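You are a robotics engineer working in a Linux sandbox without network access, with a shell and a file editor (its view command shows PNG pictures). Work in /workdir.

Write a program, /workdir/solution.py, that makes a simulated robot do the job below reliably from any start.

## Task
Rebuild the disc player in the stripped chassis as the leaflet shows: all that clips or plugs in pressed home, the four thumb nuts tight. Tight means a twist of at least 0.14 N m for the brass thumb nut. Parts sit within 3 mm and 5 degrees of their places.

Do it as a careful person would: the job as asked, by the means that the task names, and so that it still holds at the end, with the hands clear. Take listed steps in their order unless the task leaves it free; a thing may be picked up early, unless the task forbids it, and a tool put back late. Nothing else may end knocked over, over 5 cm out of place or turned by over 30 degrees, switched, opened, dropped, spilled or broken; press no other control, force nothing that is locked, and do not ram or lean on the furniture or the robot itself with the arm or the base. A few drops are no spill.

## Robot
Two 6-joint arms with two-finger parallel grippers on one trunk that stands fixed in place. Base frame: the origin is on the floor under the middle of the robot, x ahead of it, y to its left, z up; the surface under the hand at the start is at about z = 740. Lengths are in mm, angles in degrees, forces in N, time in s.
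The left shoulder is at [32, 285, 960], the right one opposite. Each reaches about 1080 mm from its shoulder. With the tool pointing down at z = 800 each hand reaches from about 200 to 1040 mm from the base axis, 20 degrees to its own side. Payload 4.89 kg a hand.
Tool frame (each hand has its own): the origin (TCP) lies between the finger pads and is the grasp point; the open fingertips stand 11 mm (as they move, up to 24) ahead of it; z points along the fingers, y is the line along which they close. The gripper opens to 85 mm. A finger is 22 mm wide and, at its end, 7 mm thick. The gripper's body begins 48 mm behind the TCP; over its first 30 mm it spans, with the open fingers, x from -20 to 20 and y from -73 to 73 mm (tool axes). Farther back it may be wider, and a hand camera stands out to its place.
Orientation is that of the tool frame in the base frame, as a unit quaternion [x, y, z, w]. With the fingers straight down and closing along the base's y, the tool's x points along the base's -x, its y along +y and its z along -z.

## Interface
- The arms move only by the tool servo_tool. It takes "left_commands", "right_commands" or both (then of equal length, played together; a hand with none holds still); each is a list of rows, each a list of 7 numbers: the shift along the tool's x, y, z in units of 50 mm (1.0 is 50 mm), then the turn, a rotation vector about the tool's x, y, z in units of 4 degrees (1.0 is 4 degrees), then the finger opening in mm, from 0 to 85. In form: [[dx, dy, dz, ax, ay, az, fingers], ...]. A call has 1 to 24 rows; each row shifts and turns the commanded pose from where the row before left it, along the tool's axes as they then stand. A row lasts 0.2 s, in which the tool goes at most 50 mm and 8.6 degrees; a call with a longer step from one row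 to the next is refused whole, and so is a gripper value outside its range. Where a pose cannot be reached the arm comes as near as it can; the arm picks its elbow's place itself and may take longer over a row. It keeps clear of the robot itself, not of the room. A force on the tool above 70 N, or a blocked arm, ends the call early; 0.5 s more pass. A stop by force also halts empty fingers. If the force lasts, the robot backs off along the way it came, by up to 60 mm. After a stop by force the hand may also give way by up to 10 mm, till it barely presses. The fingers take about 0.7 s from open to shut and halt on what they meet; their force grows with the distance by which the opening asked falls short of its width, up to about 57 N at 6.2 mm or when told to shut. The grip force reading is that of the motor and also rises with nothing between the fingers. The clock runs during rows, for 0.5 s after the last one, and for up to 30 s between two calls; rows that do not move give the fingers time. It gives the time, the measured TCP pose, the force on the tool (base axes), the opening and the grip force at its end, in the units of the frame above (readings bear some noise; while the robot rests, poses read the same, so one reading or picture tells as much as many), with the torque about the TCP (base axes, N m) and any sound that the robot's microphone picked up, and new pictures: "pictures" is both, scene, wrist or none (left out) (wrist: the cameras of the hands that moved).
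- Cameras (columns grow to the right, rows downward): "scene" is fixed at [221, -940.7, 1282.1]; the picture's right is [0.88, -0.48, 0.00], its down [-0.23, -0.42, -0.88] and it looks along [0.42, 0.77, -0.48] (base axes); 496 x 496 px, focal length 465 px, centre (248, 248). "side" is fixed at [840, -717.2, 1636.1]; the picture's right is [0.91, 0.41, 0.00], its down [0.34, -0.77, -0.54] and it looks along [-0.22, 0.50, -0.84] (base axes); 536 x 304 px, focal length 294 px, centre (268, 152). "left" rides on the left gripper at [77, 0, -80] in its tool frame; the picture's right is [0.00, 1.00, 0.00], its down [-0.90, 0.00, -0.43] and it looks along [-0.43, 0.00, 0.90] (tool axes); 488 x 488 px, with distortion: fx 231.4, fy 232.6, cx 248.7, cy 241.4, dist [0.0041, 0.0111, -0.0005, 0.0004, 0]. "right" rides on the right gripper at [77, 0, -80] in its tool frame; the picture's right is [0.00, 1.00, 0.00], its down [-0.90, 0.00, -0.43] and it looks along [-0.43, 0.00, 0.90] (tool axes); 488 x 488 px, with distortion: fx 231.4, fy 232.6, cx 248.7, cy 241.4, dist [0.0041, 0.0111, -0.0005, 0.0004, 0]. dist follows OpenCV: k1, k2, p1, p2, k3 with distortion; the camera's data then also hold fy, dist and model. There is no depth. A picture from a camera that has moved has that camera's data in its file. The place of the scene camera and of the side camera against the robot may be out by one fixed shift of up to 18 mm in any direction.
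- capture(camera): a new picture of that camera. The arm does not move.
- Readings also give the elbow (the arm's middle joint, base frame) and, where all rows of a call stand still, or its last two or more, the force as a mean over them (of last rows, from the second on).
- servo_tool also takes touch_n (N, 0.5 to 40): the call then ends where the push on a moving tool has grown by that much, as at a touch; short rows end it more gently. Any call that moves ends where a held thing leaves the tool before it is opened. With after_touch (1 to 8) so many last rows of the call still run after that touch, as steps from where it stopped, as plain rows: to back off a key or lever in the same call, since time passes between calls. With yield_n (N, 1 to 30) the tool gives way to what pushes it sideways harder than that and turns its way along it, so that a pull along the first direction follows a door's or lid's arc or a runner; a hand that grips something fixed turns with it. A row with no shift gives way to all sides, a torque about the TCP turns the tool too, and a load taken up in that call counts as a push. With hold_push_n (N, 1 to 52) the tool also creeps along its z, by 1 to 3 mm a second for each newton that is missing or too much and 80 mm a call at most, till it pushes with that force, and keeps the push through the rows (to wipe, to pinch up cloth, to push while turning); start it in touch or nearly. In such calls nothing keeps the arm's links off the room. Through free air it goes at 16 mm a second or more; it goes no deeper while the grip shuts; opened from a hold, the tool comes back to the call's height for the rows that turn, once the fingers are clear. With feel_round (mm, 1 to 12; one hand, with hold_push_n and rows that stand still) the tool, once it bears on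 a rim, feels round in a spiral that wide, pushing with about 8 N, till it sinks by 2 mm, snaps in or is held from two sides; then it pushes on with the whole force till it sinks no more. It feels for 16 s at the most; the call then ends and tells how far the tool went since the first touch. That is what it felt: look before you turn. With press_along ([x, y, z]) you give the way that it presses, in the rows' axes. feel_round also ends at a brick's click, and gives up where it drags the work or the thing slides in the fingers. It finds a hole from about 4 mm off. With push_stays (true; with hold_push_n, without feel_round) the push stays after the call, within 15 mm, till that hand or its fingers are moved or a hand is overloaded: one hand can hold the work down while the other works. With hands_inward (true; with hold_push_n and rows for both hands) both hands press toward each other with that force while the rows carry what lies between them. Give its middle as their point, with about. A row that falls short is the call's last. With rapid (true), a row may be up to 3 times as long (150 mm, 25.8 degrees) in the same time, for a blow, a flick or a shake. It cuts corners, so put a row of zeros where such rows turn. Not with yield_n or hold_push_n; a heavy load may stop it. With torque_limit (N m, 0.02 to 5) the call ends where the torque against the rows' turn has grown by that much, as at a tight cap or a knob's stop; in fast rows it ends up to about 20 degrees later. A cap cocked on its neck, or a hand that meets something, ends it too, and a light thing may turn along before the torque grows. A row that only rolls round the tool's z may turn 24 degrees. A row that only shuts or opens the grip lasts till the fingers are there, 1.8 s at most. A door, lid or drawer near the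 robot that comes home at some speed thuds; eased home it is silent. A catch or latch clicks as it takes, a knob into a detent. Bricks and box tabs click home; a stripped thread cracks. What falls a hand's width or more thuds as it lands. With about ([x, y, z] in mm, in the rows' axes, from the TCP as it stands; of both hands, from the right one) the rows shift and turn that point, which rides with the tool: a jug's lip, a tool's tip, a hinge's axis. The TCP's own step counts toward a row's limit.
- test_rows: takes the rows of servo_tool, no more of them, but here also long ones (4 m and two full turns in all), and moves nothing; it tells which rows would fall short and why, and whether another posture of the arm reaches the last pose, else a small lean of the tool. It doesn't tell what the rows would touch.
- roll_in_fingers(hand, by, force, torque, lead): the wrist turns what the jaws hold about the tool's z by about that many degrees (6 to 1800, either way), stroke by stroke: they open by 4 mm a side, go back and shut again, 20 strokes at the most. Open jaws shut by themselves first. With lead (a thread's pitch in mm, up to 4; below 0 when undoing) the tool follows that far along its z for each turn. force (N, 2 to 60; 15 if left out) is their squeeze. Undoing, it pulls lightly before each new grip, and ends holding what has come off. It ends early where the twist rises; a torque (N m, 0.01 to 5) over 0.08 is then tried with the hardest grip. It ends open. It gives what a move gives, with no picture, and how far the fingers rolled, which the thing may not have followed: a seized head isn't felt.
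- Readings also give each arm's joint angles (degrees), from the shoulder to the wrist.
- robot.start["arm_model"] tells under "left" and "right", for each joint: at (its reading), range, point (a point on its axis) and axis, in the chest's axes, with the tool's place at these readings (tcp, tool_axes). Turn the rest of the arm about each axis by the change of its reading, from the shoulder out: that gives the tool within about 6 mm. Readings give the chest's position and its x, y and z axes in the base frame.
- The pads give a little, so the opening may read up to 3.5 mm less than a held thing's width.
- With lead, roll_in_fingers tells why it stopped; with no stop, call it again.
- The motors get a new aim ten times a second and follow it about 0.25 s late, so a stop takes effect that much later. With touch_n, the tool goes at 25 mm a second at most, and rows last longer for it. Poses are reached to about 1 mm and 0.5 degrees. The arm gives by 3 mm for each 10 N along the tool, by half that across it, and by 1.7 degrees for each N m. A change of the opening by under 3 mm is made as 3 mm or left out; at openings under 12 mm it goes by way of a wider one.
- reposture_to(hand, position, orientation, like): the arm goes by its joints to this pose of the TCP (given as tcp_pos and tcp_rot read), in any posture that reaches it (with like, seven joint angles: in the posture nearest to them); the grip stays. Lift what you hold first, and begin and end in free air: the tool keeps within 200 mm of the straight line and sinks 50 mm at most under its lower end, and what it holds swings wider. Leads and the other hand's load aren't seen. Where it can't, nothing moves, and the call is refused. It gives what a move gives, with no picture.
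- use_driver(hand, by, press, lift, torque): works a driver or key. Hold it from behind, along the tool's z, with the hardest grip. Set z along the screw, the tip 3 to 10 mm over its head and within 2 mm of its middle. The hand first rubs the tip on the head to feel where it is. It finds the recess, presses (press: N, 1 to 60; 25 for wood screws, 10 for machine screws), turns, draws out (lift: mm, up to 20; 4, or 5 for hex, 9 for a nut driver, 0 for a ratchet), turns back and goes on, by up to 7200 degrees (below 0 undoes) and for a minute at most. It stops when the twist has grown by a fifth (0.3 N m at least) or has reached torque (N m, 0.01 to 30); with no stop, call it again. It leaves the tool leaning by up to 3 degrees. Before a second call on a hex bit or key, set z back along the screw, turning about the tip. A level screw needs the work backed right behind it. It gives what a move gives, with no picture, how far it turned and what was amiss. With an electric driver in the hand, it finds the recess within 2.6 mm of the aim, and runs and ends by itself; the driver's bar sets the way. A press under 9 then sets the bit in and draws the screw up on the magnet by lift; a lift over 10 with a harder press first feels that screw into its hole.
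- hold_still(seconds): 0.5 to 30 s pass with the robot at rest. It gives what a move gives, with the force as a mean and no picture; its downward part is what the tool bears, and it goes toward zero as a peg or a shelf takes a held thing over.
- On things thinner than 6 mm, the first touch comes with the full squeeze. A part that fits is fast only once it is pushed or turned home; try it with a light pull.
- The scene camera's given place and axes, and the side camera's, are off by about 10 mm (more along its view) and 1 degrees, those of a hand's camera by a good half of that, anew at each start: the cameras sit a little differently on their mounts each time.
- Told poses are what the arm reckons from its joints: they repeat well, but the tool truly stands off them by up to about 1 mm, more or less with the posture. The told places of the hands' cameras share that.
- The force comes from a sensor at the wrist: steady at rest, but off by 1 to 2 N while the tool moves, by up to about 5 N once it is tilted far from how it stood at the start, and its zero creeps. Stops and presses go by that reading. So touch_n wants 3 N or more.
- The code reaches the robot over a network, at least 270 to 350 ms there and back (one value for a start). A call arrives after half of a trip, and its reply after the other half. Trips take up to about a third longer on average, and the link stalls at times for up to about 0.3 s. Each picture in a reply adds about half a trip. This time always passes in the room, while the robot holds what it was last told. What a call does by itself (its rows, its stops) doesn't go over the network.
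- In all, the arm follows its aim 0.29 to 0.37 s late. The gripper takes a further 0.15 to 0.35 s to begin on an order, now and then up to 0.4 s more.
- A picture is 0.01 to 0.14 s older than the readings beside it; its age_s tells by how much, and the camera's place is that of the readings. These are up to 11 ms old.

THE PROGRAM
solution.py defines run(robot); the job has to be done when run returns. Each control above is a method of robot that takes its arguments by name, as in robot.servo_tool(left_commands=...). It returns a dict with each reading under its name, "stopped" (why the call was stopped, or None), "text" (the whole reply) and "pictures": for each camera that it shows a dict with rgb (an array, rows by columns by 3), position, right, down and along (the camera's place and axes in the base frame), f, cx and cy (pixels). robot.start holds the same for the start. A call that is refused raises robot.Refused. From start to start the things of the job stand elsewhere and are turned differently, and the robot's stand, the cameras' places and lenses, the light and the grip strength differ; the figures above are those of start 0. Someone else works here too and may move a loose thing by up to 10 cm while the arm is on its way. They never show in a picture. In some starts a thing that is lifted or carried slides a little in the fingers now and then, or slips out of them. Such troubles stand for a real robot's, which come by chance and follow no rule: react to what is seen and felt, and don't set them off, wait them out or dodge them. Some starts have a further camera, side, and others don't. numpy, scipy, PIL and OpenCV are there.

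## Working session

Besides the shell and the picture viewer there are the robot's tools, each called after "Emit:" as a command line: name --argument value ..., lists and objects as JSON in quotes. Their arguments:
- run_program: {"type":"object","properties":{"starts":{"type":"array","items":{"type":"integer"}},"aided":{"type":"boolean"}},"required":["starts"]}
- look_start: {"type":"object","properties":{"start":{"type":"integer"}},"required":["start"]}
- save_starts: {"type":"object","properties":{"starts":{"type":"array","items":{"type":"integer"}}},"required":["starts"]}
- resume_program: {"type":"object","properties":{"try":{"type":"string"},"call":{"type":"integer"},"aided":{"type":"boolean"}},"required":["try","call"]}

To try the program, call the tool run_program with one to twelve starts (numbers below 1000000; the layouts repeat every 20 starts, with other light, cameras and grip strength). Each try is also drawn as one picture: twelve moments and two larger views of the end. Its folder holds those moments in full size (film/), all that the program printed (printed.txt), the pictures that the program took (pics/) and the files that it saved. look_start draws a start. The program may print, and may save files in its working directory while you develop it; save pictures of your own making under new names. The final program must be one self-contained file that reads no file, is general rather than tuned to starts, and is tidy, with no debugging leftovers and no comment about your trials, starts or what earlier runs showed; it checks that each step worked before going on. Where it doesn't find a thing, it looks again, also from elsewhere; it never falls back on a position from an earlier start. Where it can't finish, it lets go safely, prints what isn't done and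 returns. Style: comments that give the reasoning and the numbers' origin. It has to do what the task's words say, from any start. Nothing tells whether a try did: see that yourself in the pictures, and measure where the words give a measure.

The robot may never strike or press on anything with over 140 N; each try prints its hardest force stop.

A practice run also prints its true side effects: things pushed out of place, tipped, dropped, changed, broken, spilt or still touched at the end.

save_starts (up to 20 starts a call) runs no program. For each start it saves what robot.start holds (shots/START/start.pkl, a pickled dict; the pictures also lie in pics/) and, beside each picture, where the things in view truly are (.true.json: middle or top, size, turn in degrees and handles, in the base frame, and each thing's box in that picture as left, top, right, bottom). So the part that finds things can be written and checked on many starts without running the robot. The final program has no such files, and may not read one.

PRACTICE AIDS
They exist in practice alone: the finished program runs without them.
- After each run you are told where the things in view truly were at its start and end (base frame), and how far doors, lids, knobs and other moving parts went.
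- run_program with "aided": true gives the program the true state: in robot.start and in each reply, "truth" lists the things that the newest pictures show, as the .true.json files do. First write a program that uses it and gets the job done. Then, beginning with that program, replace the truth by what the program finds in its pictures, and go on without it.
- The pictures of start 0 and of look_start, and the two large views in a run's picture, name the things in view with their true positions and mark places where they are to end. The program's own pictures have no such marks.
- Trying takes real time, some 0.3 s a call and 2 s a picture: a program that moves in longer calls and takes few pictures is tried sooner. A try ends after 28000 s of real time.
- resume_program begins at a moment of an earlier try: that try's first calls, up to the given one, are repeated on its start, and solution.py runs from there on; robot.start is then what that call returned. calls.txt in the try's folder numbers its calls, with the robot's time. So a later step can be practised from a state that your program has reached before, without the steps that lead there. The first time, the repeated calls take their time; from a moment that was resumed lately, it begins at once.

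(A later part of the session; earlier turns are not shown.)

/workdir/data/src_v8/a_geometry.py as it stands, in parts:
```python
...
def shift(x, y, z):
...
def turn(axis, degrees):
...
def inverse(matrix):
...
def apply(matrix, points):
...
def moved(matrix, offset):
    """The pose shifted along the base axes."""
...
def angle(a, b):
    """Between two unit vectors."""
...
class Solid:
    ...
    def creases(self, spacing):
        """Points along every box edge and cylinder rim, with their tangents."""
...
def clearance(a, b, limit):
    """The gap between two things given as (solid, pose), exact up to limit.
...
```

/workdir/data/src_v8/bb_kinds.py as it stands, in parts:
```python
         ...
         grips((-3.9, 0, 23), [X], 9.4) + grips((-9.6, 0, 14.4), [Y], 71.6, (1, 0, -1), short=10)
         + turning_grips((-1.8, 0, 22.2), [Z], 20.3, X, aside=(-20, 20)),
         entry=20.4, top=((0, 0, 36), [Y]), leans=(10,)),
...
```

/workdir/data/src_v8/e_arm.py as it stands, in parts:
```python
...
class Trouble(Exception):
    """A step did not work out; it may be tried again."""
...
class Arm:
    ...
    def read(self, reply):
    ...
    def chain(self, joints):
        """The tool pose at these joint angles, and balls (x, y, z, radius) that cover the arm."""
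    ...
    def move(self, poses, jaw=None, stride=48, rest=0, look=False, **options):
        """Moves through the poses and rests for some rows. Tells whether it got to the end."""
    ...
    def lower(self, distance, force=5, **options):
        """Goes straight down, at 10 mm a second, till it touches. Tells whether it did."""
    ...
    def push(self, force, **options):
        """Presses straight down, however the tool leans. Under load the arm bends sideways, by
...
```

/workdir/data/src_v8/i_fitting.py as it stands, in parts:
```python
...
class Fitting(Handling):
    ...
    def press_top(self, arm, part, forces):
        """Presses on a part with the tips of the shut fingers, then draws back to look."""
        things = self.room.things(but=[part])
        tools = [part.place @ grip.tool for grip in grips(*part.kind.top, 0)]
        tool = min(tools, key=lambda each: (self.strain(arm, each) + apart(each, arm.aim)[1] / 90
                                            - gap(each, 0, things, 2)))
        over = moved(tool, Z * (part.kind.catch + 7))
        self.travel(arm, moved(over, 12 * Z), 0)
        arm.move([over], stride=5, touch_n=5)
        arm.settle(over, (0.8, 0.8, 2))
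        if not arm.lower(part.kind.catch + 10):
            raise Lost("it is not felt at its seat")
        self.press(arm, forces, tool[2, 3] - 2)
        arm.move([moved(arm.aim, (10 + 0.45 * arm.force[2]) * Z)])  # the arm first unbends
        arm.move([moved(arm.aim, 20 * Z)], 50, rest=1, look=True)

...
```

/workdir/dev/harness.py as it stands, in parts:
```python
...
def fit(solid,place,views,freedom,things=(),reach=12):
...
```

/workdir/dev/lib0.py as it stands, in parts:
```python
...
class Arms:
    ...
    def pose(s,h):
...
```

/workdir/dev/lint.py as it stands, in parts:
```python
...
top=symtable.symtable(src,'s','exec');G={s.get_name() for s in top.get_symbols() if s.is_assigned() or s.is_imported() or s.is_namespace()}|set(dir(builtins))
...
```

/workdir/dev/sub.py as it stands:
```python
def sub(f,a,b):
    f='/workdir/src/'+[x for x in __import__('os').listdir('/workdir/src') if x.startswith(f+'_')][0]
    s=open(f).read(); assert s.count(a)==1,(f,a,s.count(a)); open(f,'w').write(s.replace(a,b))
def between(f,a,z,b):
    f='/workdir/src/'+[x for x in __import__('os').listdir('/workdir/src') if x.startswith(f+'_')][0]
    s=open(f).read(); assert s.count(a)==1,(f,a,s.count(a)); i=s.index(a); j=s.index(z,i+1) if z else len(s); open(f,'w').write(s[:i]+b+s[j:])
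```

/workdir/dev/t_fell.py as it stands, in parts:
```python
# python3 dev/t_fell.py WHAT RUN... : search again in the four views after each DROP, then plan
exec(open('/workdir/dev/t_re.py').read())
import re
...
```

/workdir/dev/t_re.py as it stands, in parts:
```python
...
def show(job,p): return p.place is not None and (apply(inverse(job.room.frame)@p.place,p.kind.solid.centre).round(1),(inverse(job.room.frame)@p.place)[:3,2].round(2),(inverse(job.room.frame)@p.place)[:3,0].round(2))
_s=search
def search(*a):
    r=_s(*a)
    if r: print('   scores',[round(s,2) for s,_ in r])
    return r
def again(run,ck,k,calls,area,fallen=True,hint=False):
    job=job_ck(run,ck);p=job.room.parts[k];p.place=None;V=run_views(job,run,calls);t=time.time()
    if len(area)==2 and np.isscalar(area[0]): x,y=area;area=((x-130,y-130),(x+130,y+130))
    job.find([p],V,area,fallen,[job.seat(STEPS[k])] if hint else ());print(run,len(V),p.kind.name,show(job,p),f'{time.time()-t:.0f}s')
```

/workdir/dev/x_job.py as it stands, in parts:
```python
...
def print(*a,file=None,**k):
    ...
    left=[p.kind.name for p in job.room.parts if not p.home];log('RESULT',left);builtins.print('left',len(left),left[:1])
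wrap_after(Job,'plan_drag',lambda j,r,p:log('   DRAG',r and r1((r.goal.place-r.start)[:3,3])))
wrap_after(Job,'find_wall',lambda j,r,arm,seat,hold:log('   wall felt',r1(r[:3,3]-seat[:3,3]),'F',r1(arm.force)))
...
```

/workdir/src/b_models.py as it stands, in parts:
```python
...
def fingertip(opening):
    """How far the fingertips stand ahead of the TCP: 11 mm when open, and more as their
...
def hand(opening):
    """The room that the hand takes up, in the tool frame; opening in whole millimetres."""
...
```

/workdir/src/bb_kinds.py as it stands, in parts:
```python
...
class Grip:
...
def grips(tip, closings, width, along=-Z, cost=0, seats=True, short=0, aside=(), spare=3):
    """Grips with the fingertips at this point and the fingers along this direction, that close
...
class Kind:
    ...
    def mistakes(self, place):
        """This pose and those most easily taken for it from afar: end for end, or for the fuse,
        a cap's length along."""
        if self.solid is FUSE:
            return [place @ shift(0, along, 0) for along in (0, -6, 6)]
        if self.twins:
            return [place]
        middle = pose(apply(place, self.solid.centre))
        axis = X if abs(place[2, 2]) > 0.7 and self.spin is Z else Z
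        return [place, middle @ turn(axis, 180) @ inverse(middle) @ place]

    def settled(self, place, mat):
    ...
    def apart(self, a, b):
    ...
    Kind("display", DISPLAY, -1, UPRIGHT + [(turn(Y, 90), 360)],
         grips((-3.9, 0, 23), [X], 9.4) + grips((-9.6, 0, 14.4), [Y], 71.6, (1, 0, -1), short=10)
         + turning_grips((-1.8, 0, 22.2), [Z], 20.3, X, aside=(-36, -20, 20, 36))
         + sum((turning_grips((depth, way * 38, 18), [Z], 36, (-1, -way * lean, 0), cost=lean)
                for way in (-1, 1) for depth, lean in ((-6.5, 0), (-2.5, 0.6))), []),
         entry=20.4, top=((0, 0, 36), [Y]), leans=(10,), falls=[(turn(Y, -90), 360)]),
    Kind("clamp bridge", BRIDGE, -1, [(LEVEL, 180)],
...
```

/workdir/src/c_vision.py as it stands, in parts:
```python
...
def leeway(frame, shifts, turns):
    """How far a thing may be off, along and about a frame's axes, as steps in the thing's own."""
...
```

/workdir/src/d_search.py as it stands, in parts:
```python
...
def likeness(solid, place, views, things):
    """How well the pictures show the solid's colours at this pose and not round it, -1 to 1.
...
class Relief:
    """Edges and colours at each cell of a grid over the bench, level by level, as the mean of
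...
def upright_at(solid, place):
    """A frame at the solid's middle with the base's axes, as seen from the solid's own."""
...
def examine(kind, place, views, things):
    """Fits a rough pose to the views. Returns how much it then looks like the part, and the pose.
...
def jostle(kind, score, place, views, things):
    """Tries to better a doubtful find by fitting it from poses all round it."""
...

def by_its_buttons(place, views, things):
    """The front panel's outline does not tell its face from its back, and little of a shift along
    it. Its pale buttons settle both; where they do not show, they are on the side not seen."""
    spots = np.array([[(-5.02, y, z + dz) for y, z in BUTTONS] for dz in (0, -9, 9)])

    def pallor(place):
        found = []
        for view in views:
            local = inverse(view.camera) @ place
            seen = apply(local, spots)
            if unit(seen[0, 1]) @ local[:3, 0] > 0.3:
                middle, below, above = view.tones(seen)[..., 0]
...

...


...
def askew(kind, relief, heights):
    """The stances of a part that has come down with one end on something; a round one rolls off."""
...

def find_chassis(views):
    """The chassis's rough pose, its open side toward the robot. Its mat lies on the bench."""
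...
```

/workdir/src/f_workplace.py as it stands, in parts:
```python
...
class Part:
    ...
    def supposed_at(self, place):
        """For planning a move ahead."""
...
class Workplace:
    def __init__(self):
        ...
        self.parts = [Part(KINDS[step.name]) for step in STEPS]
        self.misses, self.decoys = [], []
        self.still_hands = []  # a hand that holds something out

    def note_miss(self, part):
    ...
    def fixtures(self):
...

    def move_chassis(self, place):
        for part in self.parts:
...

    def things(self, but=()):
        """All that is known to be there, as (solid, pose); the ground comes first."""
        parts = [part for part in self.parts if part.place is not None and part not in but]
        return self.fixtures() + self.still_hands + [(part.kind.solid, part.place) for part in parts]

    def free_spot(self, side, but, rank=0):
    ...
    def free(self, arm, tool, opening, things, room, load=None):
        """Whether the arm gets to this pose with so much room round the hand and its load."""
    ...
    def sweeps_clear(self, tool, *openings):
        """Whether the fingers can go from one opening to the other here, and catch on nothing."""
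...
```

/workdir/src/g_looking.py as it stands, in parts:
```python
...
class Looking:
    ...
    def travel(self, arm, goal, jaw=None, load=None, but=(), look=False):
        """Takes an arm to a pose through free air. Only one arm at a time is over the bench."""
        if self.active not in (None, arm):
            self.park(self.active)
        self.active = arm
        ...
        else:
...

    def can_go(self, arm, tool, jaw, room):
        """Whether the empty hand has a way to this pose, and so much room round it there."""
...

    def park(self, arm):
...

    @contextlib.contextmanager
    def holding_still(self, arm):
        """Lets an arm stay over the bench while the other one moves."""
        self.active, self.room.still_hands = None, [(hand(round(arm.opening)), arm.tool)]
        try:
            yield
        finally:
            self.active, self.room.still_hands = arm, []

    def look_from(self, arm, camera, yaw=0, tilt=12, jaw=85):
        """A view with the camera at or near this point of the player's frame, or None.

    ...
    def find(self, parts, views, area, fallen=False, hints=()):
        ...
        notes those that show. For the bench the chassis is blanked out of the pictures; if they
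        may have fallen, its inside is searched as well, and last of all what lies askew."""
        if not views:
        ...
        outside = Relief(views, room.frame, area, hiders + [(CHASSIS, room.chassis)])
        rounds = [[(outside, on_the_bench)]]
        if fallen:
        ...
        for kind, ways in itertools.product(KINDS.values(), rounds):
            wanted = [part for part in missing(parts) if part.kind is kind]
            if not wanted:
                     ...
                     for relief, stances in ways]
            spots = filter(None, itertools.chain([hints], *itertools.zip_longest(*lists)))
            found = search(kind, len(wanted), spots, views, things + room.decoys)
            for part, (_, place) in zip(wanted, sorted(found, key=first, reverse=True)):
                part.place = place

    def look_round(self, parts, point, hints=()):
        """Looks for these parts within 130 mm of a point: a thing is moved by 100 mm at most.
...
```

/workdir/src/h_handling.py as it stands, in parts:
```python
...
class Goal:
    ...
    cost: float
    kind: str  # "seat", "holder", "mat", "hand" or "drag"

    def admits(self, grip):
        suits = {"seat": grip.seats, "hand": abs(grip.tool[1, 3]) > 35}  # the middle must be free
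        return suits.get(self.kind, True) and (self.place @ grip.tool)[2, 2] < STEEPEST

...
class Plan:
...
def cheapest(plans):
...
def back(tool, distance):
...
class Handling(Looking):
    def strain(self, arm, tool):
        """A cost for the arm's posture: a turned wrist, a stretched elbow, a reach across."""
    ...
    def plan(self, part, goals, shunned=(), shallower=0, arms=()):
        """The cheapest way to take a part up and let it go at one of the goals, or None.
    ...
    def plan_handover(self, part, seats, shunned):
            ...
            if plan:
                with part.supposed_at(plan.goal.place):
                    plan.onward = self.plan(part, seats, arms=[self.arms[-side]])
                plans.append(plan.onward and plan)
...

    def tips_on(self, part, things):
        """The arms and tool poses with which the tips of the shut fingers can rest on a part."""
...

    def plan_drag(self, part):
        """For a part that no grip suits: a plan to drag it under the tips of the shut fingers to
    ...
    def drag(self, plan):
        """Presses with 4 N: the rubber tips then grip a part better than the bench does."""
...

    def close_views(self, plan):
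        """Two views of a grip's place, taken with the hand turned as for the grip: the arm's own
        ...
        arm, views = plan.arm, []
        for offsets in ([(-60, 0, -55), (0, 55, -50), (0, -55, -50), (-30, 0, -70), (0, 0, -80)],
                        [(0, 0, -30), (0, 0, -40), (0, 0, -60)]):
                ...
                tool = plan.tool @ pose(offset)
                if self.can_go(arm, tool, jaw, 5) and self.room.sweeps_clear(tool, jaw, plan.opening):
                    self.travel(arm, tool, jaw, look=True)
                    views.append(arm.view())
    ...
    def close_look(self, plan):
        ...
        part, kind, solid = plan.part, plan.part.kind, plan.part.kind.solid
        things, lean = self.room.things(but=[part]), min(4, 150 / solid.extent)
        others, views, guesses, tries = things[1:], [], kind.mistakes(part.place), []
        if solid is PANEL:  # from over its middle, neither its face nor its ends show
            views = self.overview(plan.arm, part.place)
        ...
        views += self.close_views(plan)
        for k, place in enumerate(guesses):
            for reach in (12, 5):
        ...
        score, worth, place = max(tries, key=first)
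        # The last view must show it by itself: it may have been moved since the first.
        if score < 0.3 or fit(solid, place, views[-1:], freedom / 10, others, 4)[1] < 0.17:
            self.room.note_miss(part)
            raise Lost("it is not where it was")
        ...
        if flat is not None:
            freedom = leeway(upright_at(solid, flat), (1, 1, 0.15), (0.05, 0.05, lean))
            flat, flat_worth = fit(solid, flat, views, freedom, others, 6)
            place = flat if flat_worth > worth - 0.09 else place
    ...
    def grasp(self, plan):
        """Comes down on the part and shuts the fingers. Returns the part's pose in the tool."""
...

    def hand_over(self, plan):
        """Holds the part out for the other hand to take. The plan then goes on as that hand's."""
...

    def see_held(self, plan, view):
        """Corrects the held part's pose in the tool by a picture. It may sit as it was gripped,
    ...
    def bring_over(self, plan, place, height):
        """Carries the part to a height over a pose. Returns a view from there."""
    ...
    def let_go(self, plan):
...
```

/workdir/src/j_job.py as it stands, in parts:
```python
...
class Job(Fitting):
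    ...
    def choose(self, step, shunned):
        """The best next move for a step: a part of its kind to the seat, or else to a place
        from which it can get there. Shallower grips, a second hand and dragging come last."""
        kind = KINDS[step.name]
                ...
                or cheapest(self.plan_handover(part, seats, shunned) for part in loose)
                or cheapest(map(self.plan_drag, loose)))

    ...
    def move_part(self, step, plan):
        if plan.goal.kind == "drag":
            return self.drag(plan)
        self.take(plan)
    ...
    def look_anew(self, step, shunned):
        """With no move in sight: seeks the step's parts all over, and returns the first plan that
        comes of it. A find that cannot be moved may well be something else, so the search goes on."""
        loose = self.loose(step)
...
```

```bash
cd /workdir && for r in 034_start74 034_start75 034_start76 038_start116 039_start130 039_start136; do echo $r; grep -v "fit#" runs/$r/log.txt | grep -A9 -E "PLAN .* drag" | grep -E "PLAN .* drag|look_round" | grep -v display | sed 's/open 0 grip None -> drag//' | cut -c1-90 | head -6 | paste - - ; done
```

```text
034_start74
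PLAN front panel 2.1 left  from [95.3,37.7,41.1] z[-0.2,-0.0,1.0]	PLAN front panel 1.1 left  from [95.4,38.0,40.0] z[-0.2,-0.0,1.0]
   look_round ['[93.0,44.1,36.8] z[-0.0,0.0,1.0]']	PLAN front panel 1.7 left  from [91.6,9.8,39.8] z[-0.1,-0.0,1.0]
   look_round [False]	   look_round ['[95.7,34.1,40.6] z[-0.2,-0.0,1.0]']
034_start75
PLAN front panel 1.1 left  from [95.3,47.9,39.7] z[-0.2,-0.0,1.0]	PLAN front panel 1.6 left  from [94.5,48.4,39.9] z[-0.2,-0.0,1.0]
   look_round ['[94.5,104.6,23.3] z[0.2,0.0,1.0]']	PLAN front panel 1.2 left  from [94.5,104.6,23.3] z[0.2,0.0,1.0]
   look_round ['[90.1,-0.1,37.1] z[0.1,-0.0,1.0]']	PLAN front panel 1.1 left  from [90.1,-0.1,37.1] z[0.1,-0.0,1.0]
034_start76
PLAN fuse 2.1 left  from [219.5,215.5,-5.1] z[0.2,-0.1,1.0]	   look_round ['[236.3,237.1,-5.5] z[0.0,0.0,1.0]']
038_start116
PLAN fuse 2.3 left  from [219.1,214.8,-5.0] z[0.2,-0.2,1.0]	   look_round ['[236.2,238.0,-4.8] z[0.0,0.0,1.0]']
039_start130
PLAN tuner 7.3 right  from [54.7,-198.9,5.9] z[-0.0,1.0,0.0]	   look_round ['[52.1,-200.9,5.7] z[-0.0,1.0,0.0]']
PLAN tuner 7.3 right  from [52.1,-200.9,5.7] z[-0.0,1.0,0.0]	   look_round ['[50.8,-201.9,5.8] z[-0.0,1.0,0.0]']
PLAN tuner 7.3 right  from [50.8,-201.9,5.8] z[-0.0,1.0,0.0]	   look_round ['[50.7,-202.0,5.6] z[-0.0,1.0,0.0]']
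039_start136
PLAN fuse 1.6 left  from [219.3,215.4,-3.2] z[0.2,-0.2,1.0]	   look_round ['[235.0,239.9,-3.8] z[0.0,0.0,1.0]']
   look_round ['[5.3,-200.8,41.0] z[1.0,0.0,-0.0]']	   look_round ['[5.3,-200.8,41.1] z[1.0,0.0,-0.0]']
   look_round ['[5.3,-200.6,40.8] z[1.0,0.0,-0.0]']	   look_round ['[5.3,-200.7,40.9] z[1.0,0.0,-0.0]']
```

```bash
cd /workdir && python3 - <<'E'
exec(open('dev/sub.py').read())
sub('f','''        parts = [part for part in self.parts if part.place is not None and part not in but]
        return self.fixtures() + self.still_hands + [(part.kind.solid, part.place) for part in parts]
''','''        parts = [(part.kind.solid, part.place) for part in self.parts
                 if part.place is not None and part not in but]
        return self.fixtures() + self.still_hands + parts
''')
sub('f','''    def move_chassis(self''','''    @contextlib.contextmanager
    def hand_at(self, tool, opening):
        """Counts one hand among the things, while the other one works beside it."""
        self.still_hands = [(hand(round(opening)), tool)]
        try:
            yield
        finally:
            self.still_hands = []

    def move_chassis(self''')
sub('f','''        self.misses, self.decoys = [], []
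        self.still_hands = []  # a hand that holds something out
''','''        self.misses, self.decoys, self.still_hands = [], [], []
''')
between('g','    @contextlib.contextmanager','    def look_from(','')
sub('g','''        """Takes an arm to a pose through free air. Only one arm at a time is over the bench."""
        if self.active not in (None, arm):
''','''        """Takes an arm to a pose through free air. But for a handover, only one arm at a time is
        over the bench."""
        if self.active not in (None, arm) and not self.room.still_hands:
''')
sub('h','''        suits = {"seat": grip.seats, "hand": abs(grip.tool[1, 3]) > 35}  # the middle must be free
''','''        suits = {"seat": grip.seats, "hand": abs(grip.tool[1, 3]) > 14}  # room for a second hand
''')
sub('h','''                with part.supposed_at(plan.goal.place):
                    plan.onward =''','''                tool = plan.goal.place @ plan.grip.tool
                with part.supposed_at(plan.goal.place), self.room.hand_at(tool, plan.grip.width):
                    plan.onward =''')
between('h','    def tips_on(','    def plan_drag(','''    def touches(self, part, heading, things):
        """The arms and tool poses with which the shut fingers can shift a part along a heading:
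        from behind it, or if it rolls, from on top."""
        solid, lying, tools = part.kind.solid, part.place, []
        x, y, _ = apply(lying, solid.centre)
        heights = apply(lying, solid.creases(1)[0])[:, 2] + fingertip(0)
        if part.kind.spin is not None and abs(lying[2, :3] @ part.kind.spin) < 0.5:
            tools += [shift(x, y, heights.max()) @ turn(Z, yaw) @ DOWN @ shift(aside, 0, 0)
                      for aside in (0, -7, 7) for yaw in range(0, 360, 15)]
        for yaw in range(0, 360, 30):
            tools.append(shift(x, y, heights.min() + 2.5) @ turn(Z, yaw) @ DOWN)
            while gap(tools[-1], 0, [(solid, lying)], 3) < 3:
                tools[-1] = moved(tools[-1], -3 * heading)
        return ((arm, tool) for tool, arm in itertools.product(tools, self.arms.values())
                if self.strain(arm, tool) < 4 and self.room.free(arm, tool, 0, things, 1.5))

''')
between('h','    def plan_drag(','    def close_views(','''    def plan_shove(self, part):
        """For a part that no grip suits: a plan to shove it with the shut fingers to where it can
        be gripped, or at least has more room. None if there is none."""
        solid, lying, things = part.kind.solid, part.place, self.room.things(but=[part])

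        def room(way, things, limit):
            lifted = solid, moved(lying, way + 2 * Z)  # or the ground under it would count
            return min(clearance(lifted, thing, limit) for thing in things)

        def follows(arm, tool, ways):
            return all(self.room.free(arm, moved(tool, way), 0, things, 1) for way in ways)

        plans, far_fetched = [], 100
        for length, degrees in itertools.product((30, 70, 120), range(0, 360, 30)):
            if not degrees and any(plan.cost < far_fetched for plan in plans):
                break
            heading = turn(Z, degrees)[:3, 0]
            ways = np.outer(np.linspace(6, length, length // 10), heading)
            if min(room(way, things, 0) for way in ways) < room(0, things, 0) - 0.3:
                continue
            touches = self.touches(part, heading, things)
            arm, tool = next((each for each in touches if follows(*each, ways)), (None, None))
            goal = Goal(moved(lying, ways[-1]), 0, "shove")
            with part.supposed_at(goal.place):
                onward = arm and self.plan(part, [goal])
            gain = room(ways[-1], things[1:], 40) - room(0, things[1:], 40)
            if onward or (arm and gain > 3):
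                cost = onward.cost if onward else 2 * far_fetched - gain
                plans.append(Plan(cost, part, arm, Grip(inverse(lying) @ tool), lying, 0, goal))
        return cheapest(plans)

    def shove(self, plan):
        """Fingers that land on the part roll it along under 4 N; beside it, they just push."""
        arm, way = plan.arm, (plan.goal.place - plan.start)[:3, 3] * (1, 1, 0)
        on_top = gap(plan.tool, 0, [(plan.part.kind.solid, plan.start)], 3) < 2.9
        self.travel(arm, moved(plan.tool, 12 * Z), 0)
        arm.lower(15 if on_top else 12, 3)
        arm.move([moved(arm.aim, way)], stride=2, **{"hold_push_n" if on_top else "touch_n": 4})
        arm.move([moved(arm.aim, 25 * Z)], stride=5)
        plan.part.place = None
        self.look_round([plan.part], plan.start[:3, 3] + way / 2)

''')
sub('h','''                if self.can_go(arm, tool, jaw, 5) and self.room.sweeps_clear(tool, jaw, plan.opening):
''','''                if (self.can_go(arm, tool, jaw, 5)
                        and self.room.sweeps_clear(tool, jaw, plan.opening)):
''')
sub('h','''    def close_views(self, plan):''','''    def close_views(self, plan, aslant=(-60, 0, -55)):''')
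sub('h','''        for offsets in ([(-60, 0, -55), (0, 55, -50),''','''        for offsets in ([aslant, (0, 55, -50),''')
sub('h','"hand" or "drag"','"hand" or "shove"')
sub('h','''        things, lean = self.room.things(but=[part]), min(4, 150 / solid.extent)
        others, views, guesses, tries = things[1:], [], kind.mistakes(part.place), []
''','''        things = self.room.things(but=[part])
        others, views, guesses = things[1:], [], kind.mistakes(part.place)
''')
between('h','        for k, place in enumerate(guesses):','        # The last view must','''        score, worth, place = measure(solid, guesses, views, others)
''')
sub('h','''        if score < 0.3 or fit(solid, place, views[-1:], freedom / 10, others, 4)[1] < 0.17:
''','''        if score < 0.3 or fit(solid, place, views[-1:], play(solid, place) / 10, others, 4)[1] < 0.17:
''')
sub('h','''            freedom = leeway(upright_at(solid, flat), (1, 1, 0.15), (0.05, 0.05, lean))
''','''            freedom = play(solid, flat) * (0.67, 0.67, 0.1, 0.015, 0.015, 1)
''')
sub('d','''def by_its_buttons(''','''def play(solid, place):
    """How far a pose that was found from afar may be off."""
    return leeway(upright_at(solid, place), (1.5, 1.5, 1), [min(4, 150 / solid.extent)] * 3)


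def measure(solid, guesses, views, things):
    """Fits guesses to views from near by, and returns the best as (score, the fit's worth, pose).
    The first guess is the likeliest; another has to be clearly better."""
    tries = []
    for k, place in enumerate(guesses):
        for reach in (12, 5):
            place, worth = fit(solid, place, views, play(solid, place), things, reach)
        score = worth + 0.3 * likeness(solid, place, views, things) - 0.04 * bool(k)
        tries.append((score, worth, place))
    return max(tries, key=first)


def by_its_buttons(''')
between('h','    def hand_over(','    def see_held(','''    def take_over(self, plan):
        """Shuts the second hand on a part that the first holds out. A part that lay on its face
        may have been taken end for end; this is the first look at that side."""
        part, kind, onward = plan.part, plan.part.kind, plan.onward
        far_side = np.sign(onward.tool[:3, 1] @ plan.arm.tool[:3, 2])
        views = self.close_views(onward, (0, 80 * far_side, -50))
        place = measure(kind.solid, kind.mistakes(part.place), views, self.room.still_hands)[2]
        if apart(place, part.place)[1] > 90:
            plan.start, plan.hold = (each @ inverse(part.place) @ place
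                                     for each in (plan.start, plan.hold))
            raise Trouble("it is held out the wrong way round")
        onward.start = place
        onward.hold = self.grasp(onward)

    def hand_over(self, plan):
        """Passes the held part to the other hand. The plan then goes on as that hand's."""
        giver, onward = plan.arm, plan.onward
        self.bring_over(plan, plan.goal.place, 0)
        plan.part.place = onward.start = giver.tool @ plan.hold
        try:
            with self.room.hand_at(giver.tool, giver.opening):
                self.take_over(plan)
            self.let_go(plan)
            vars(plan).update(vars(onward), start=self.room.frame @ HOLDER_OF[plan.part.kind.solid])
        finally:
            plan.part.place, empty = None, self.arms[-plan.arm.sign]
            with self.room.hand_at(plan.arm.tool, plan.arm.opening):
                empty.move([back(empty.aim, 50)], stride=15)
                self.park(empty)
            self.active = plan.arm

''')
sub('bb','''        middle = pose(apply(place, self.solid.centre))
        axis = X if abs(place[2, 2]) > 0.7 and self.spin is Z else Z
        return [place, middle @ turn(axis, 180) @ inverse(middle) @ place]
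''','''        middle, upward = pose(self.solid.centre), np.argmax(place[2, :3] ** 2 / self.solid.size)
        axis = X if self.spin is Z else (X, Y, Z)[upward]
        return [place, place @ middle @ turn(axis, 180) @ inverse(middle)]
''')
sub('bb','X, aside=(-36, -20, 20, 36))','X, aside=(-20, 20))')
sub('bb','''         grips((-3.9, 0, 23), [X], 9.4) + grips(''','''         grips((-3.9, 0, 23), [X], 9.4, aside=(-24, 24))
         + grips(''')
sub('bb','''         + sum((turning_grips((depth, way * 38, 18), [Z], 36, (-1, -way * lean, 0), cost=lean)
                for way in (-1, 1) for depth, lean in ((-6.5, 0), (-2.5, 0.6))), []),
''','''         + turning_grips((-6.5, 0, 18), [Z], 36, -X, aside=(-38, -18, 18, 38))
         + sum((turning_grips((-2.5, way * 38, 18), [Z], 36, (-1, -way * 0.6, 0), cost=5)
                for way in (-1, 1)), []),
''')
sub('j','self.plan_drag','self.plan_shove');sub('j','''== "drag":
            return self.drag(plan)''','''== "shove":
            return self.shove(plan)''');sub('j','dragging come','shoving come')
sub('j','''comes of it. A find that cannot be moved may well be something else, so the search goes on.''','''comes of it. A find that cannot be moved may be something else, so the search goes on.''')
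# --- one round of search
between('g','''        rounds = [[(outside, on_the_bench)]]''','''            wanted =''','''        ways = [(outside, on_the_bench)]
        if fallen:
            whole = Relief(views, room.frame, area, hiders)
            ways += [(whole, in_the_chassis), (whole, askew)]
        for kind in KINDS.values():
''')
sub('g','''its inside is searched as well, and last of all what lies askew."""''','''its inside is searched as well, and they may lie askew."""''')
sub('g','''            spots = filter(None, itertools.chain([hints], *itertools.zip_longest(*lists)))
            found = search(kind, len(wanted), spots, views, things + room.decoys)
            for part, (_, place) in zip(wanted, sorted(found, key=first, reverse=True)):
''','''            found = search(kind, len(wanted), lists + [[hints]], views, things + room.decoys)
            for part, place in zip(wanted, found):
''')
between('d','def search(','def find_chassis(','''def search(kind, count, lists, views, things):
    """The poses, best first, at which the views show a part of this kind that is not among the
    things. The lists of candidates are gone through side by side, until count are certain.
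    Parts score 0.3 to 0.85, and what merely resembles them 0.3 at most."""
    found, doubtful, known = [], [], [place for solid, place in things if solid is kind.solid]

    def scoring(least):
        kept = []
        for score, place in sorted(found, key=first, reverse=True):
            if score > least and all(kind.apart(place, other)[0] > 10 for other in known + kept):
                kept.append(place)
        return kept

    for rank, spots in enumerate(itertools.zip_longest(*lists)):
        if rank > count and len(scoring(0.36)) >= count:
            break
        for spot in filter(None, spots):
            score, place = max((examine(kind, place, views, things) for place in spot), key=first)
            if score < 0.36:
                doubtful.append((score, place))
            elif score < 0.42 or angle(place[:3, 2], Z) > 10:
                found.append(jostle(kind, score, place, views, things))
            else:
                found.append((score, place))
    for score, place in sorted(doubtful, key=first, reverse=True)[:count + 4]:
        if score > 0.04 and len(scoring(0.36)) < count:
            found.append(jostle(kind, score, place, views, things))
    return [by_its_buttons(place, views, things) if kind.solid is PANEL else place
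            for place in scoring(0.27)]


''')
E
sed -i "s/'plan_drag'/'plan_shove'/" dev/x_job.py
python3 - <<'E'
s=open('/workdir/dev/t_re.py').read()
a=s.index('_s=search');b=s.index('def again')
open('/workdir/dev/t_re.py','w').write(s[:a]+'''_s=search
def search(kind,count,lists,views,things):
    r=_s(kind,count,lists,views,things)
    if r: print('   scores',[float(round(examine(kind,p,views,things)[0],2)) for p in r],end=' ')
    return r
'''+s[b:])
E
python3 dev/lint.py; (python3 dev/t_fell.py display 039_start{126,135,136} > /tmp/a.txt 2>&1 &) ; python3 dev/t_fell.py display 040_start115 039_start127; sleep 30; cat /tmp/a.txt; cat dev/t_cases.py dev/t_surv.py
```

```text
unused in_the_chassis {'relief'}
unused askew {'relief'}
layout         if score < 0.3 or fit(solid, place, views[-1:], play(solid, place) / 10, others, 4)[1] < 0.17:
   scores [0.73] 040_start115 [430, 431, 432, 433] (array([ 154.4, -372.4,   19. ]), array([-0.34,  0.01,  0.94]), array([ 0.94, -0.  ,  0.34])) 9s ('right', '0', 'seat', np.float64(1.8)) 0s
   scores [0.7] 040_start115 [446, 447, 448, 449] (array([ 133.5, -373.6,   12.7]), array([-0.88, -0.05, -0.47]), array([-0.47, -0.02,  0.88])) 14s ('right', None, 'shove', np.float64(7.4)) 1s
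   scores [0.8] 039_start127 [632, 633, 634, 635] (array([ 201.8, -403.1,    4.9]), array([ 0.93,  0.37, -0.  ]), array([ 0.01, -0.01,  1.  ])) 16s ('right', None, 'shove', np.float64(1.1)) 1s
   scores [0.6] 039_start126 [695, 696, 697, 698] (array([ -22.1, -214.6,    5.3]), array([ 0.27,  0.96, -0.02]), array([0.  , 0.02, 1.  ])) 24s ('left', None, 'shove', np.float64(6.4)) 2s
   scores [0.59] 039_start135 [689, 690, 691, 692] (array([ -27.1, -202.9,   38.2]), array([-1.  , -0.02,  0.01]), array([ 0.02, -0.8 ,  0.6 ])) 25s ('left', '13', 'hand', np.float64(9.5)) 0s
# true and phantom searches on recorded look_round views; usage: t_cases.py OUT true|phantom k...
exec(open('/workdir/dev/ck.py').read())
CASES=pickle.load(open('/workdir/data/cases.pkl','rb'));_s=search;LAST=[]
def search(*a):
    r=_s(*a);LAST[:]=sorted(r,key=first,reverse=True);return r
def setup(c):
    job=job_ck(c['run'],c['ck']);R=job.room;V=run_views(job,c['run'],c['pics']);x,y=c['at']
    p=min((p for p in R.parts if p.kind.name==c['name'] and not p.home),key=lambda p:np.linalg.norm(apply(inverse(R.frame)@p.place,p.kind.solid.centre)-c['frm']))
    return job,p,V,((x-130,y-130),(x+130,y+130))
def mid(job,p): return apply(inverse(job.room.frame)@p.place,p.kind.solid.centre)
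if __name__=='__main__' and A:
  out=[];TP=pickle.load(open('/workdir/data/case_true.pkl','rb')) if A[1]!='true' else None
  for k in map(int,A[2:]):
    c=CASES[k];job,p,V,area=setup(c);t=time.time()
    if A[1]=='true':
        p.place=None;job.find([p],V,area,True)
        print(k,c['name'],p.place is not None and f"{LAST[0][0]:.2f} off {np.linalg.norm(mid(job,p)-c['true']):.0f}",f'{time.time()-t:.0f}s',end='; ',flush=True)
        if p.place is not None: out.append((k,c['name'],p.place))
    else:
        p.place=TP[k];line=''
        for name in KINDS:
            if all(q.home for q in job.room.parts if q.kind.name==name): continue
            q=Part(KINDS[name]);job.find([q],V,area,True)
            if q.place is not None: line+=f' {name[:5]} {LAST[0][0]:.2f}';out.append((k,name,q.place))
        print(k,line,f'{time.time()-t:.0f}s',flush=True)
  pickle.dump(out,open(A[0],'wb'))
# replays the survey's searches on a run's pictures; compares with the poses that the run had after its survey
exec(open('/workdir/dev/ck.py').read())
_s=search;SC=[]
def search(kind,*a):
    r=_s(kind,*a);SC.extend((round(s,2),kind.name[:5]) for s,_ in r);return r
for run in A:
    n0=int(re.search(r'CHECKPOINT (\d+)',open(f'/workdir/runs/{run}/log.txt').read())[1]);job=job_ck(run,n0);R=job.room;old=[p.place for p in R.parts];SC.clear()
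    for p in R.parts: p.place=None
    over=[];swept={};t=time.time()
    for s,h in((1,'left'),(-1,'right')):
        V=run_views(job,run,range(1,48),h);over+=V[:5];swept[s]=[]
        for v in V[5:14]:
            swept[s].append(v);c=apply(inverse(R.frame),v.camera[:3,3])
            if c[0]<-170 and len(swept[s])>3: break
    swept[0]=over+[v for s in(1,-1) for v in swept[s] if apply(inverse(R.frame),v.camera[:3,3])@(1,-s/2,0)>-130]
    for side in (0,1,-1): job.find([p for p in R.parts if p.kind.side==side],swept[side],AREAS[side])
    bad=[]
    for p in R.parts:
        if p.place is None: bad.append('MISS '+p.kind.name);continue
        d=min(p.kind.apart(p.place,o) for q,o in zip(R.parts,old) if q.kind is p.kind and o is not None)
        if d[0]>3 or d[1]>15: bad.append(f'{p.kind.name} {np.round(d)} at {apply(inverse(R.frame),p.place[:3,3]).round()}')
    print(run,len(swept[1]),len(swept[-1]),f'{time.time()-t:.0f}s',[(float(a),b) for a,b in sorted(SC)[:2]],bad,flush=True)
```

```bash
cd /workdir && ls -la . src dev data | head -150 && wc -l src/*.py && cat dev/times.txt dev/resume.txt && cat solution.py | head
```

```text
.:
total 56
drwxr-xr-x  10 agent agent 4096 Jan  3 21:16 .
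drwxr-xr-x  22 root  root  4096 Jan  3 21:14 ..
drwxr-xr-x  10 agent agent 4096 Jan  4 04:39 data
drwxr-xr-x   3 agent agent 4096 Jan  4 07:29 dev
drwxr-xr-x   2 agent agent 4096 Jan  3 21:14 pics
drwxr-xr-x 136 agent agent 4096 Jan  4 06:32 runs
drwxr-xr-x  22 agent agent 4096 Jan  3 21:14 shots
-rw-r--r--   1 agent agent   43 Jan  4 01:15 solution.py
drwxr-xr-x   2 agent agent 4096 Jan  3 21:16 src
drwxr-xr-x   3 agent agent 4096 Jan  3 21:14 start0
-rw-r--r--   1 agent agent  768 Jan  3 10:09 t_tri.py
-rw-r--r--   1 agent agent  563 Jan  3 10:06 t_truth.py
drwxr-xr-x   2 agent agent 4096 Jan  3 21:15 view

data:
total 388080
drwxr-xr-x 10 agent agent     4096 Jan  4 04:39 .
drwxr-xr-x 10 agent agent     4096 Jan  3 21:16 ..
-rw-r--r--  1 agent agent      625 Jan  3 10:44 cal20.pkl
-rw-r--r--  1 agent agent      625 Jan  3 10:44 cal21.pkl
-rw-r--r--  1 agent agent      625 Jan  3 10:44 cal22.pkl
-rw-r--r--  1 agent agent      625 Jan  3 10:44 cal23.pkl
-rw-r--r--  1 agent agent      625 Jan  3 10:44 cal24.pkl
-rw-r--r--  1 agent agent      625 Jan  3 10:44 cal25.pkl
-rw-r--r--  1 agent agent      625 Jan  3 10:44 cal26.pkl
-rw-r--r--  1 agent agent      625 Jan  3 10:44 cal27.pkl
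-rw-r--r--  1 agent agent      625 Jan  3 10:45 cal28.pkl
-rw-r--r--  1 agent agent      625 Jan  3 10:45 cal29.pkl
-rw-r--r--  1 agent agent      625 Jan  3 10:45 cal30.pkl
-rw-r--r--  1 agent agent      625 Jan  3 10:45 cal31.pkl
-rw-r--r--  1 agent agent      625 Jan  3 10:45 cal32.pkl
-rw-r--r--  1 agent agent      625 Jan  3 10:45 cal33.pkl
-rw-r--r--  1 agent agent      625 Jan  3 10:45 cal34.pkl
-rw-r--r--  1 agent agent      625 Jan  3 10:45 cal35.pkl
-rw-r--r--  1 agent agent      625 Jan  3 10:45 cal36.pkl
-rw-r--r--  1 agent agent      625 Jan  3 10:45 cal37.pkl
-rw-r--r--  1 agent agent      625 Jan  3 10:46 cal38.pkl
-rw-r--r--  1 agent agent      625 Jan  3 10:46 cal39.pkl
-rw-r--r--  1 agent agent     5332 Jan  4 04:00 case_true.pkl
-rw-r--r--  1 agent agent     6096 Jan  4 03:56 cases.pkl
-rw-r--r--  1 agent agent     3373 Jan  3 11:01 det20.pkl
-rw-r--r--  1 agent agent     3373 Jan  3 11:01 det21.pkl
-rw-r--r--  1 agent agent     3373 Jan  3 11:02 det22.pkl
-rw-r--r--  1 agent agent     3373 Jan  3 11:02 det23.pkl
-rw-r--r--  1 agent agent     3373 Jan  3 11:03 det24.pkl
-rw-r--r--  1 agent agent     3373 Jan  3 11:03 det25.pkl
-rw-r--r--  1 agent agent     3373 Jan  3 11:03 det26.pkl
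-rw-r--r--  1 agent agent     3373 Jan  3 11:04 det27.pkl
-rw-r--r--  1 agent agent     3373 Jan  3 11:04 det28.pkl
-rw-r--r--  1 agent agent     3373 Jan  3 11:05 det29.pkl
-rw-r--r--  1 agent agent     3373 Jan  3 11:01 det30.pkl
-rw-r--r--  1 agent agent     3373 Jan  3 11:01 det31.pkl
-rw-r--r--  1 agent agent     3373 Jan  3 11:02 det32.pkl
-rw-r--r--  1 agent agent     3373 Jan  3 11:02 det33.pkl
-rw-r--r--  1 agent agent     3373 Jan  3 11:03 det34.pkl
-rw-r--r--  1 agent agent     3373 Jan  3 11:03 det35.pkl
-rw-r--r--  1 agent agent     3407 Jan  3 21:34 det36.pkl
-rw-r--r--  1 agent agent     3373 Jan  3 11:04 det37.pkl
-rw-r--r--  1 agent agent     3373 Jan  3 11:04 det38.pkl
-rw-r--r--  1 agent agent     3373 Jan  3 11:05 det39.pkl
-rw-r--r--  1 agent agent     3362 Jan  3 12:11 leaf.pkl
-rw-r--r--  1 agent agent     2129 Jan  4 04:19 ph1.pkl
-rw-r--r--  1 agent agent     2250 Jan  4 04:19 ph2.pkl
-rw-r--r--  1 agent agent 20031113 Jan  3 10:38 s20.pkl
-rw-r--r--  1 agent agent 20030601 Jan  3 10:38 s21.pkl
-rw-r--r--  1 agent agent 20030601 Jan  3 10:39 s22.pkl
-rw-r--r--  1 agent agent 20030768 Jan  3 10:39 s23.pkl
-rw-r--r--  1 agent agent 20030771 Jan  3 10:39 s24.pkl
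-rw-r--r--  1 agent agent 20030939 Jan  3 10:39 s25.pkl
-rw-r--r--  1 agent agent 20030914 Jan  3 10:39 s26.pkl
-rw-r--r--  1 agent agent 20030929 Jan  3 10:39 s27.pkl
-rw-r--r--  1 agent agent 20030777 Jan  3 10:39 s28.pkl
-rw-r--r--  1 agent agent 18600941 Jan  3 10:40 s29.pkl
-rw-r--r--  1 agent agent 19316004 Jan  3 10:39 s30.pkl
-rw-r--r--  1 agent agent 20031233 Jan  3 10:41 s31.pkl
-rw-r--r--  1 agent agent 20030763 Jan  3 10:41 s32.pkl
-rw-r--r--  1 agent agent 18600748 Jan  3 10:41 s33.pkl
-rw-r--r--  1 agent agent 20030764 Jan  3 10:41 s34.pkl
-rw-r--r--  1 agent agent 20030600 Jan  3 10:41 s35.pkl
-rw-r--r--  1 agent agent 20030765 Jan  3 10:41 s36.pkl
-rw-r--r--  1 agent agent 20030768 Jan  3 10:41 s37.pkl
-rw-r--r--  1 agent agent 20030930 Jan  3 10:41 s38.pkl
-rw-r--r--  1 agent agent 20030603 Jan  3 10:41 s39.pkl
drwxr-xr-x  2 agent agent     4096 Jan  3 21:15 src_v1
drwxr-xr-x  2 agent agent     4096 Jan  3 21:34 src_v2
drwxr-xr-x  2 agent agent     4096 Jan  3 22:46 src_v3
drwxr-xr-x  2 agent agent     4096 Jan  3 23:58 src_v4
drwxr-xr-x  2 agent agent     4096 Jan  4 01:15 src_v5
drwxr-xr-x  2 agent agent     4096 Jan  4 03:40 src_v6
drwxr-xr-x  2 agent agent     4096 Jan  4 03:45 src_v7
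drwxr-xr-x  2 agent agent     4096 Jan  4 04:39 src_v8
-rw-r--r--  1 agent agent     3765 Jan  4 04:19 tr1.pkl
-rw-r--r--  1 agent agent     2155 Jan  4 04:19 tr2.pkl
-rw-r--r--  1 agent agent    53618 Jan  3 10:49 truth.pkl

dev:
total 71588
drwxr-xr-x  3 agent agent     4096 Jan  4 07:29 .
drwxr-xr-x 10 agent agent     4096 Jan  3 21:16 ..
drwxr-xr-x  2 agent agent     4096 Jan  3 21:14 __pycache__
-rw-r--r--  1 agent agent      453 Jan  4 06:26 all.py
-rw-r--r--  1 agent agent     4778 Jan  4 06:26 ba.py
-rwxr-xr-x  1 agent agent      307 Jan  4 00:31 build.sh
-rw-r--r--  1 agent agent      699 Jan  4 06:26 ch.py
-rw-r--r--  1 agent agent      944 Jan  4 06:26 ck.py
-rw-r--r--  1 agent agent      920 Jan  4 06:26 crops.py
-rw-r--r--  1 agent agent     3242 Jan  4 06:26 dims.py
-rw-r--r--  1 agent agent      269 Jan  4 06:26 end.py
-rw-r--r--  1 agent agent      616 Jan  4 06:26 fits.py
-rw-r--r--  1 agent agent      819 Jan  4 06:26 fz.py
-rw-r--r--  1 agent agent     4779 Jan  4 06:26 harness.py
-rw-r--r--  1 agent agent      660 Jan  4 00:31 head.txt
-rw-r--r--  1 agent agent      917 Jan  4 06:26 held.py
-rw-r--r--  1 agent agent      750 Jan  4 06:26 ld.py
-rwxr-xr-x  1 agent agent      307 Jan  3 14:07 lg.sh
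-rw-r--r--  1 agent agent     3354 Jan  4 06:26 lib0.py
-rw-r--r--  1 agent agent     1813 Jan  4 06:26 lint.py
-rwxr-xr-x  1 agent agent      248 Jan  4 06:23 ln.sh
-rw-r--r--  1 agent agent     2839 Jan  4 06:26 m1.py
-rw-r--r--  1 agent agent     2389 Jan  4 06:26 m2.py
-rw-r--r--  1 agent agent     1929 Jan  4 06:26 m3.py
-rw-r--r--  1 agent agent      932 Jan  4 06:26 m4.py
-rw-r--r--  1 agent agent     1605 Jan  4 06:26 m5.py
-rw-r--r--  1 agent agent     1403 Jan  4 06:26 m6.py
-rw-r--r--  1 agent agent     1753 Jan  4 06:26 mk_cases.py
-rw-r--r--  1 agent agent     1858 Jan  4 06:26 ortho.py
-rw-r--r--  1 agent agent     1371 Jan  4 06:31 patch.py
-rw-r--r--  1 agent agent     1820 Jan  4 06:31 patch_all.py
-rw-r--r--  1 agent agent      930 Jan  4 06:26 pn.py
-rw-r--r--  1 agent agent     1859 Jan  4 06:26 rec.py
-rw-r--r--  1 agent agent        2 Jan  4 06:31 resume.txt
-rw-r--r--  1 agent agent      621 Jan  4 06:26 same.py
-rw-r--r--  1 agent agent     1265 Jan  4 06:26 sheet.py
-rw-r--r--  1 agent agent      602 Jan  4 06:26 slips.py
-rw-r--r--  1 agent agent     1281 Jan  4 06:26 sm.py
-rw-r--r--  1 agent agent      480 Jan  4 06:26 sub.py
-rw-r--r--  1 agent agent     1325 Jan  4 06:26 t_cal.py
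-rw-r--r--  1 agent agent     1590 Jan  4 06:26 t_cases.py
-rw-r--r--  1 agent agent      373 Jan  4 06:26 t_cha.py
-rw-r--r--  1 agent agent     2598 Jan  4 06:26 t_col.py
-rw-r--r--  1 agent agent     2442 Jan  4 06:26 t_det.py
-rw-r--r--  1 agent agent     2620 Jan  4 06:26 t_dim2.py
-rw-r--r--  1 agent agent     1861 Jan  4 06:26 t_drop.py
-rw-r--r--  1 agent agent      424 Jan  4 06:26 t_f.py
-rw-r--r--  1 agent agent      808 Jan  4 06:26 t_f2.py
-rw-r--r--  1 agent agent      601 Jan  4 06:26 t_f3.py
-rw-r--r--  1 agent agent      904 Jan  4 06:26 t_f36.py
   259 src/a_geometry.py
   144 src/b_models.py
   218 src/bb_kinds.py
   301 src/c_vision.py
   393 src/d_search.py
   176 src/e_arm.py
   142 src/f_workplace.py
   186 src/g_looking.py
   358 src/h_handling.py
   209 src/i_fitting.py
   157 src/j_job.py
  2543 total
2 0
2
exec(open('/workdir/dev/x_job.py').read())
```

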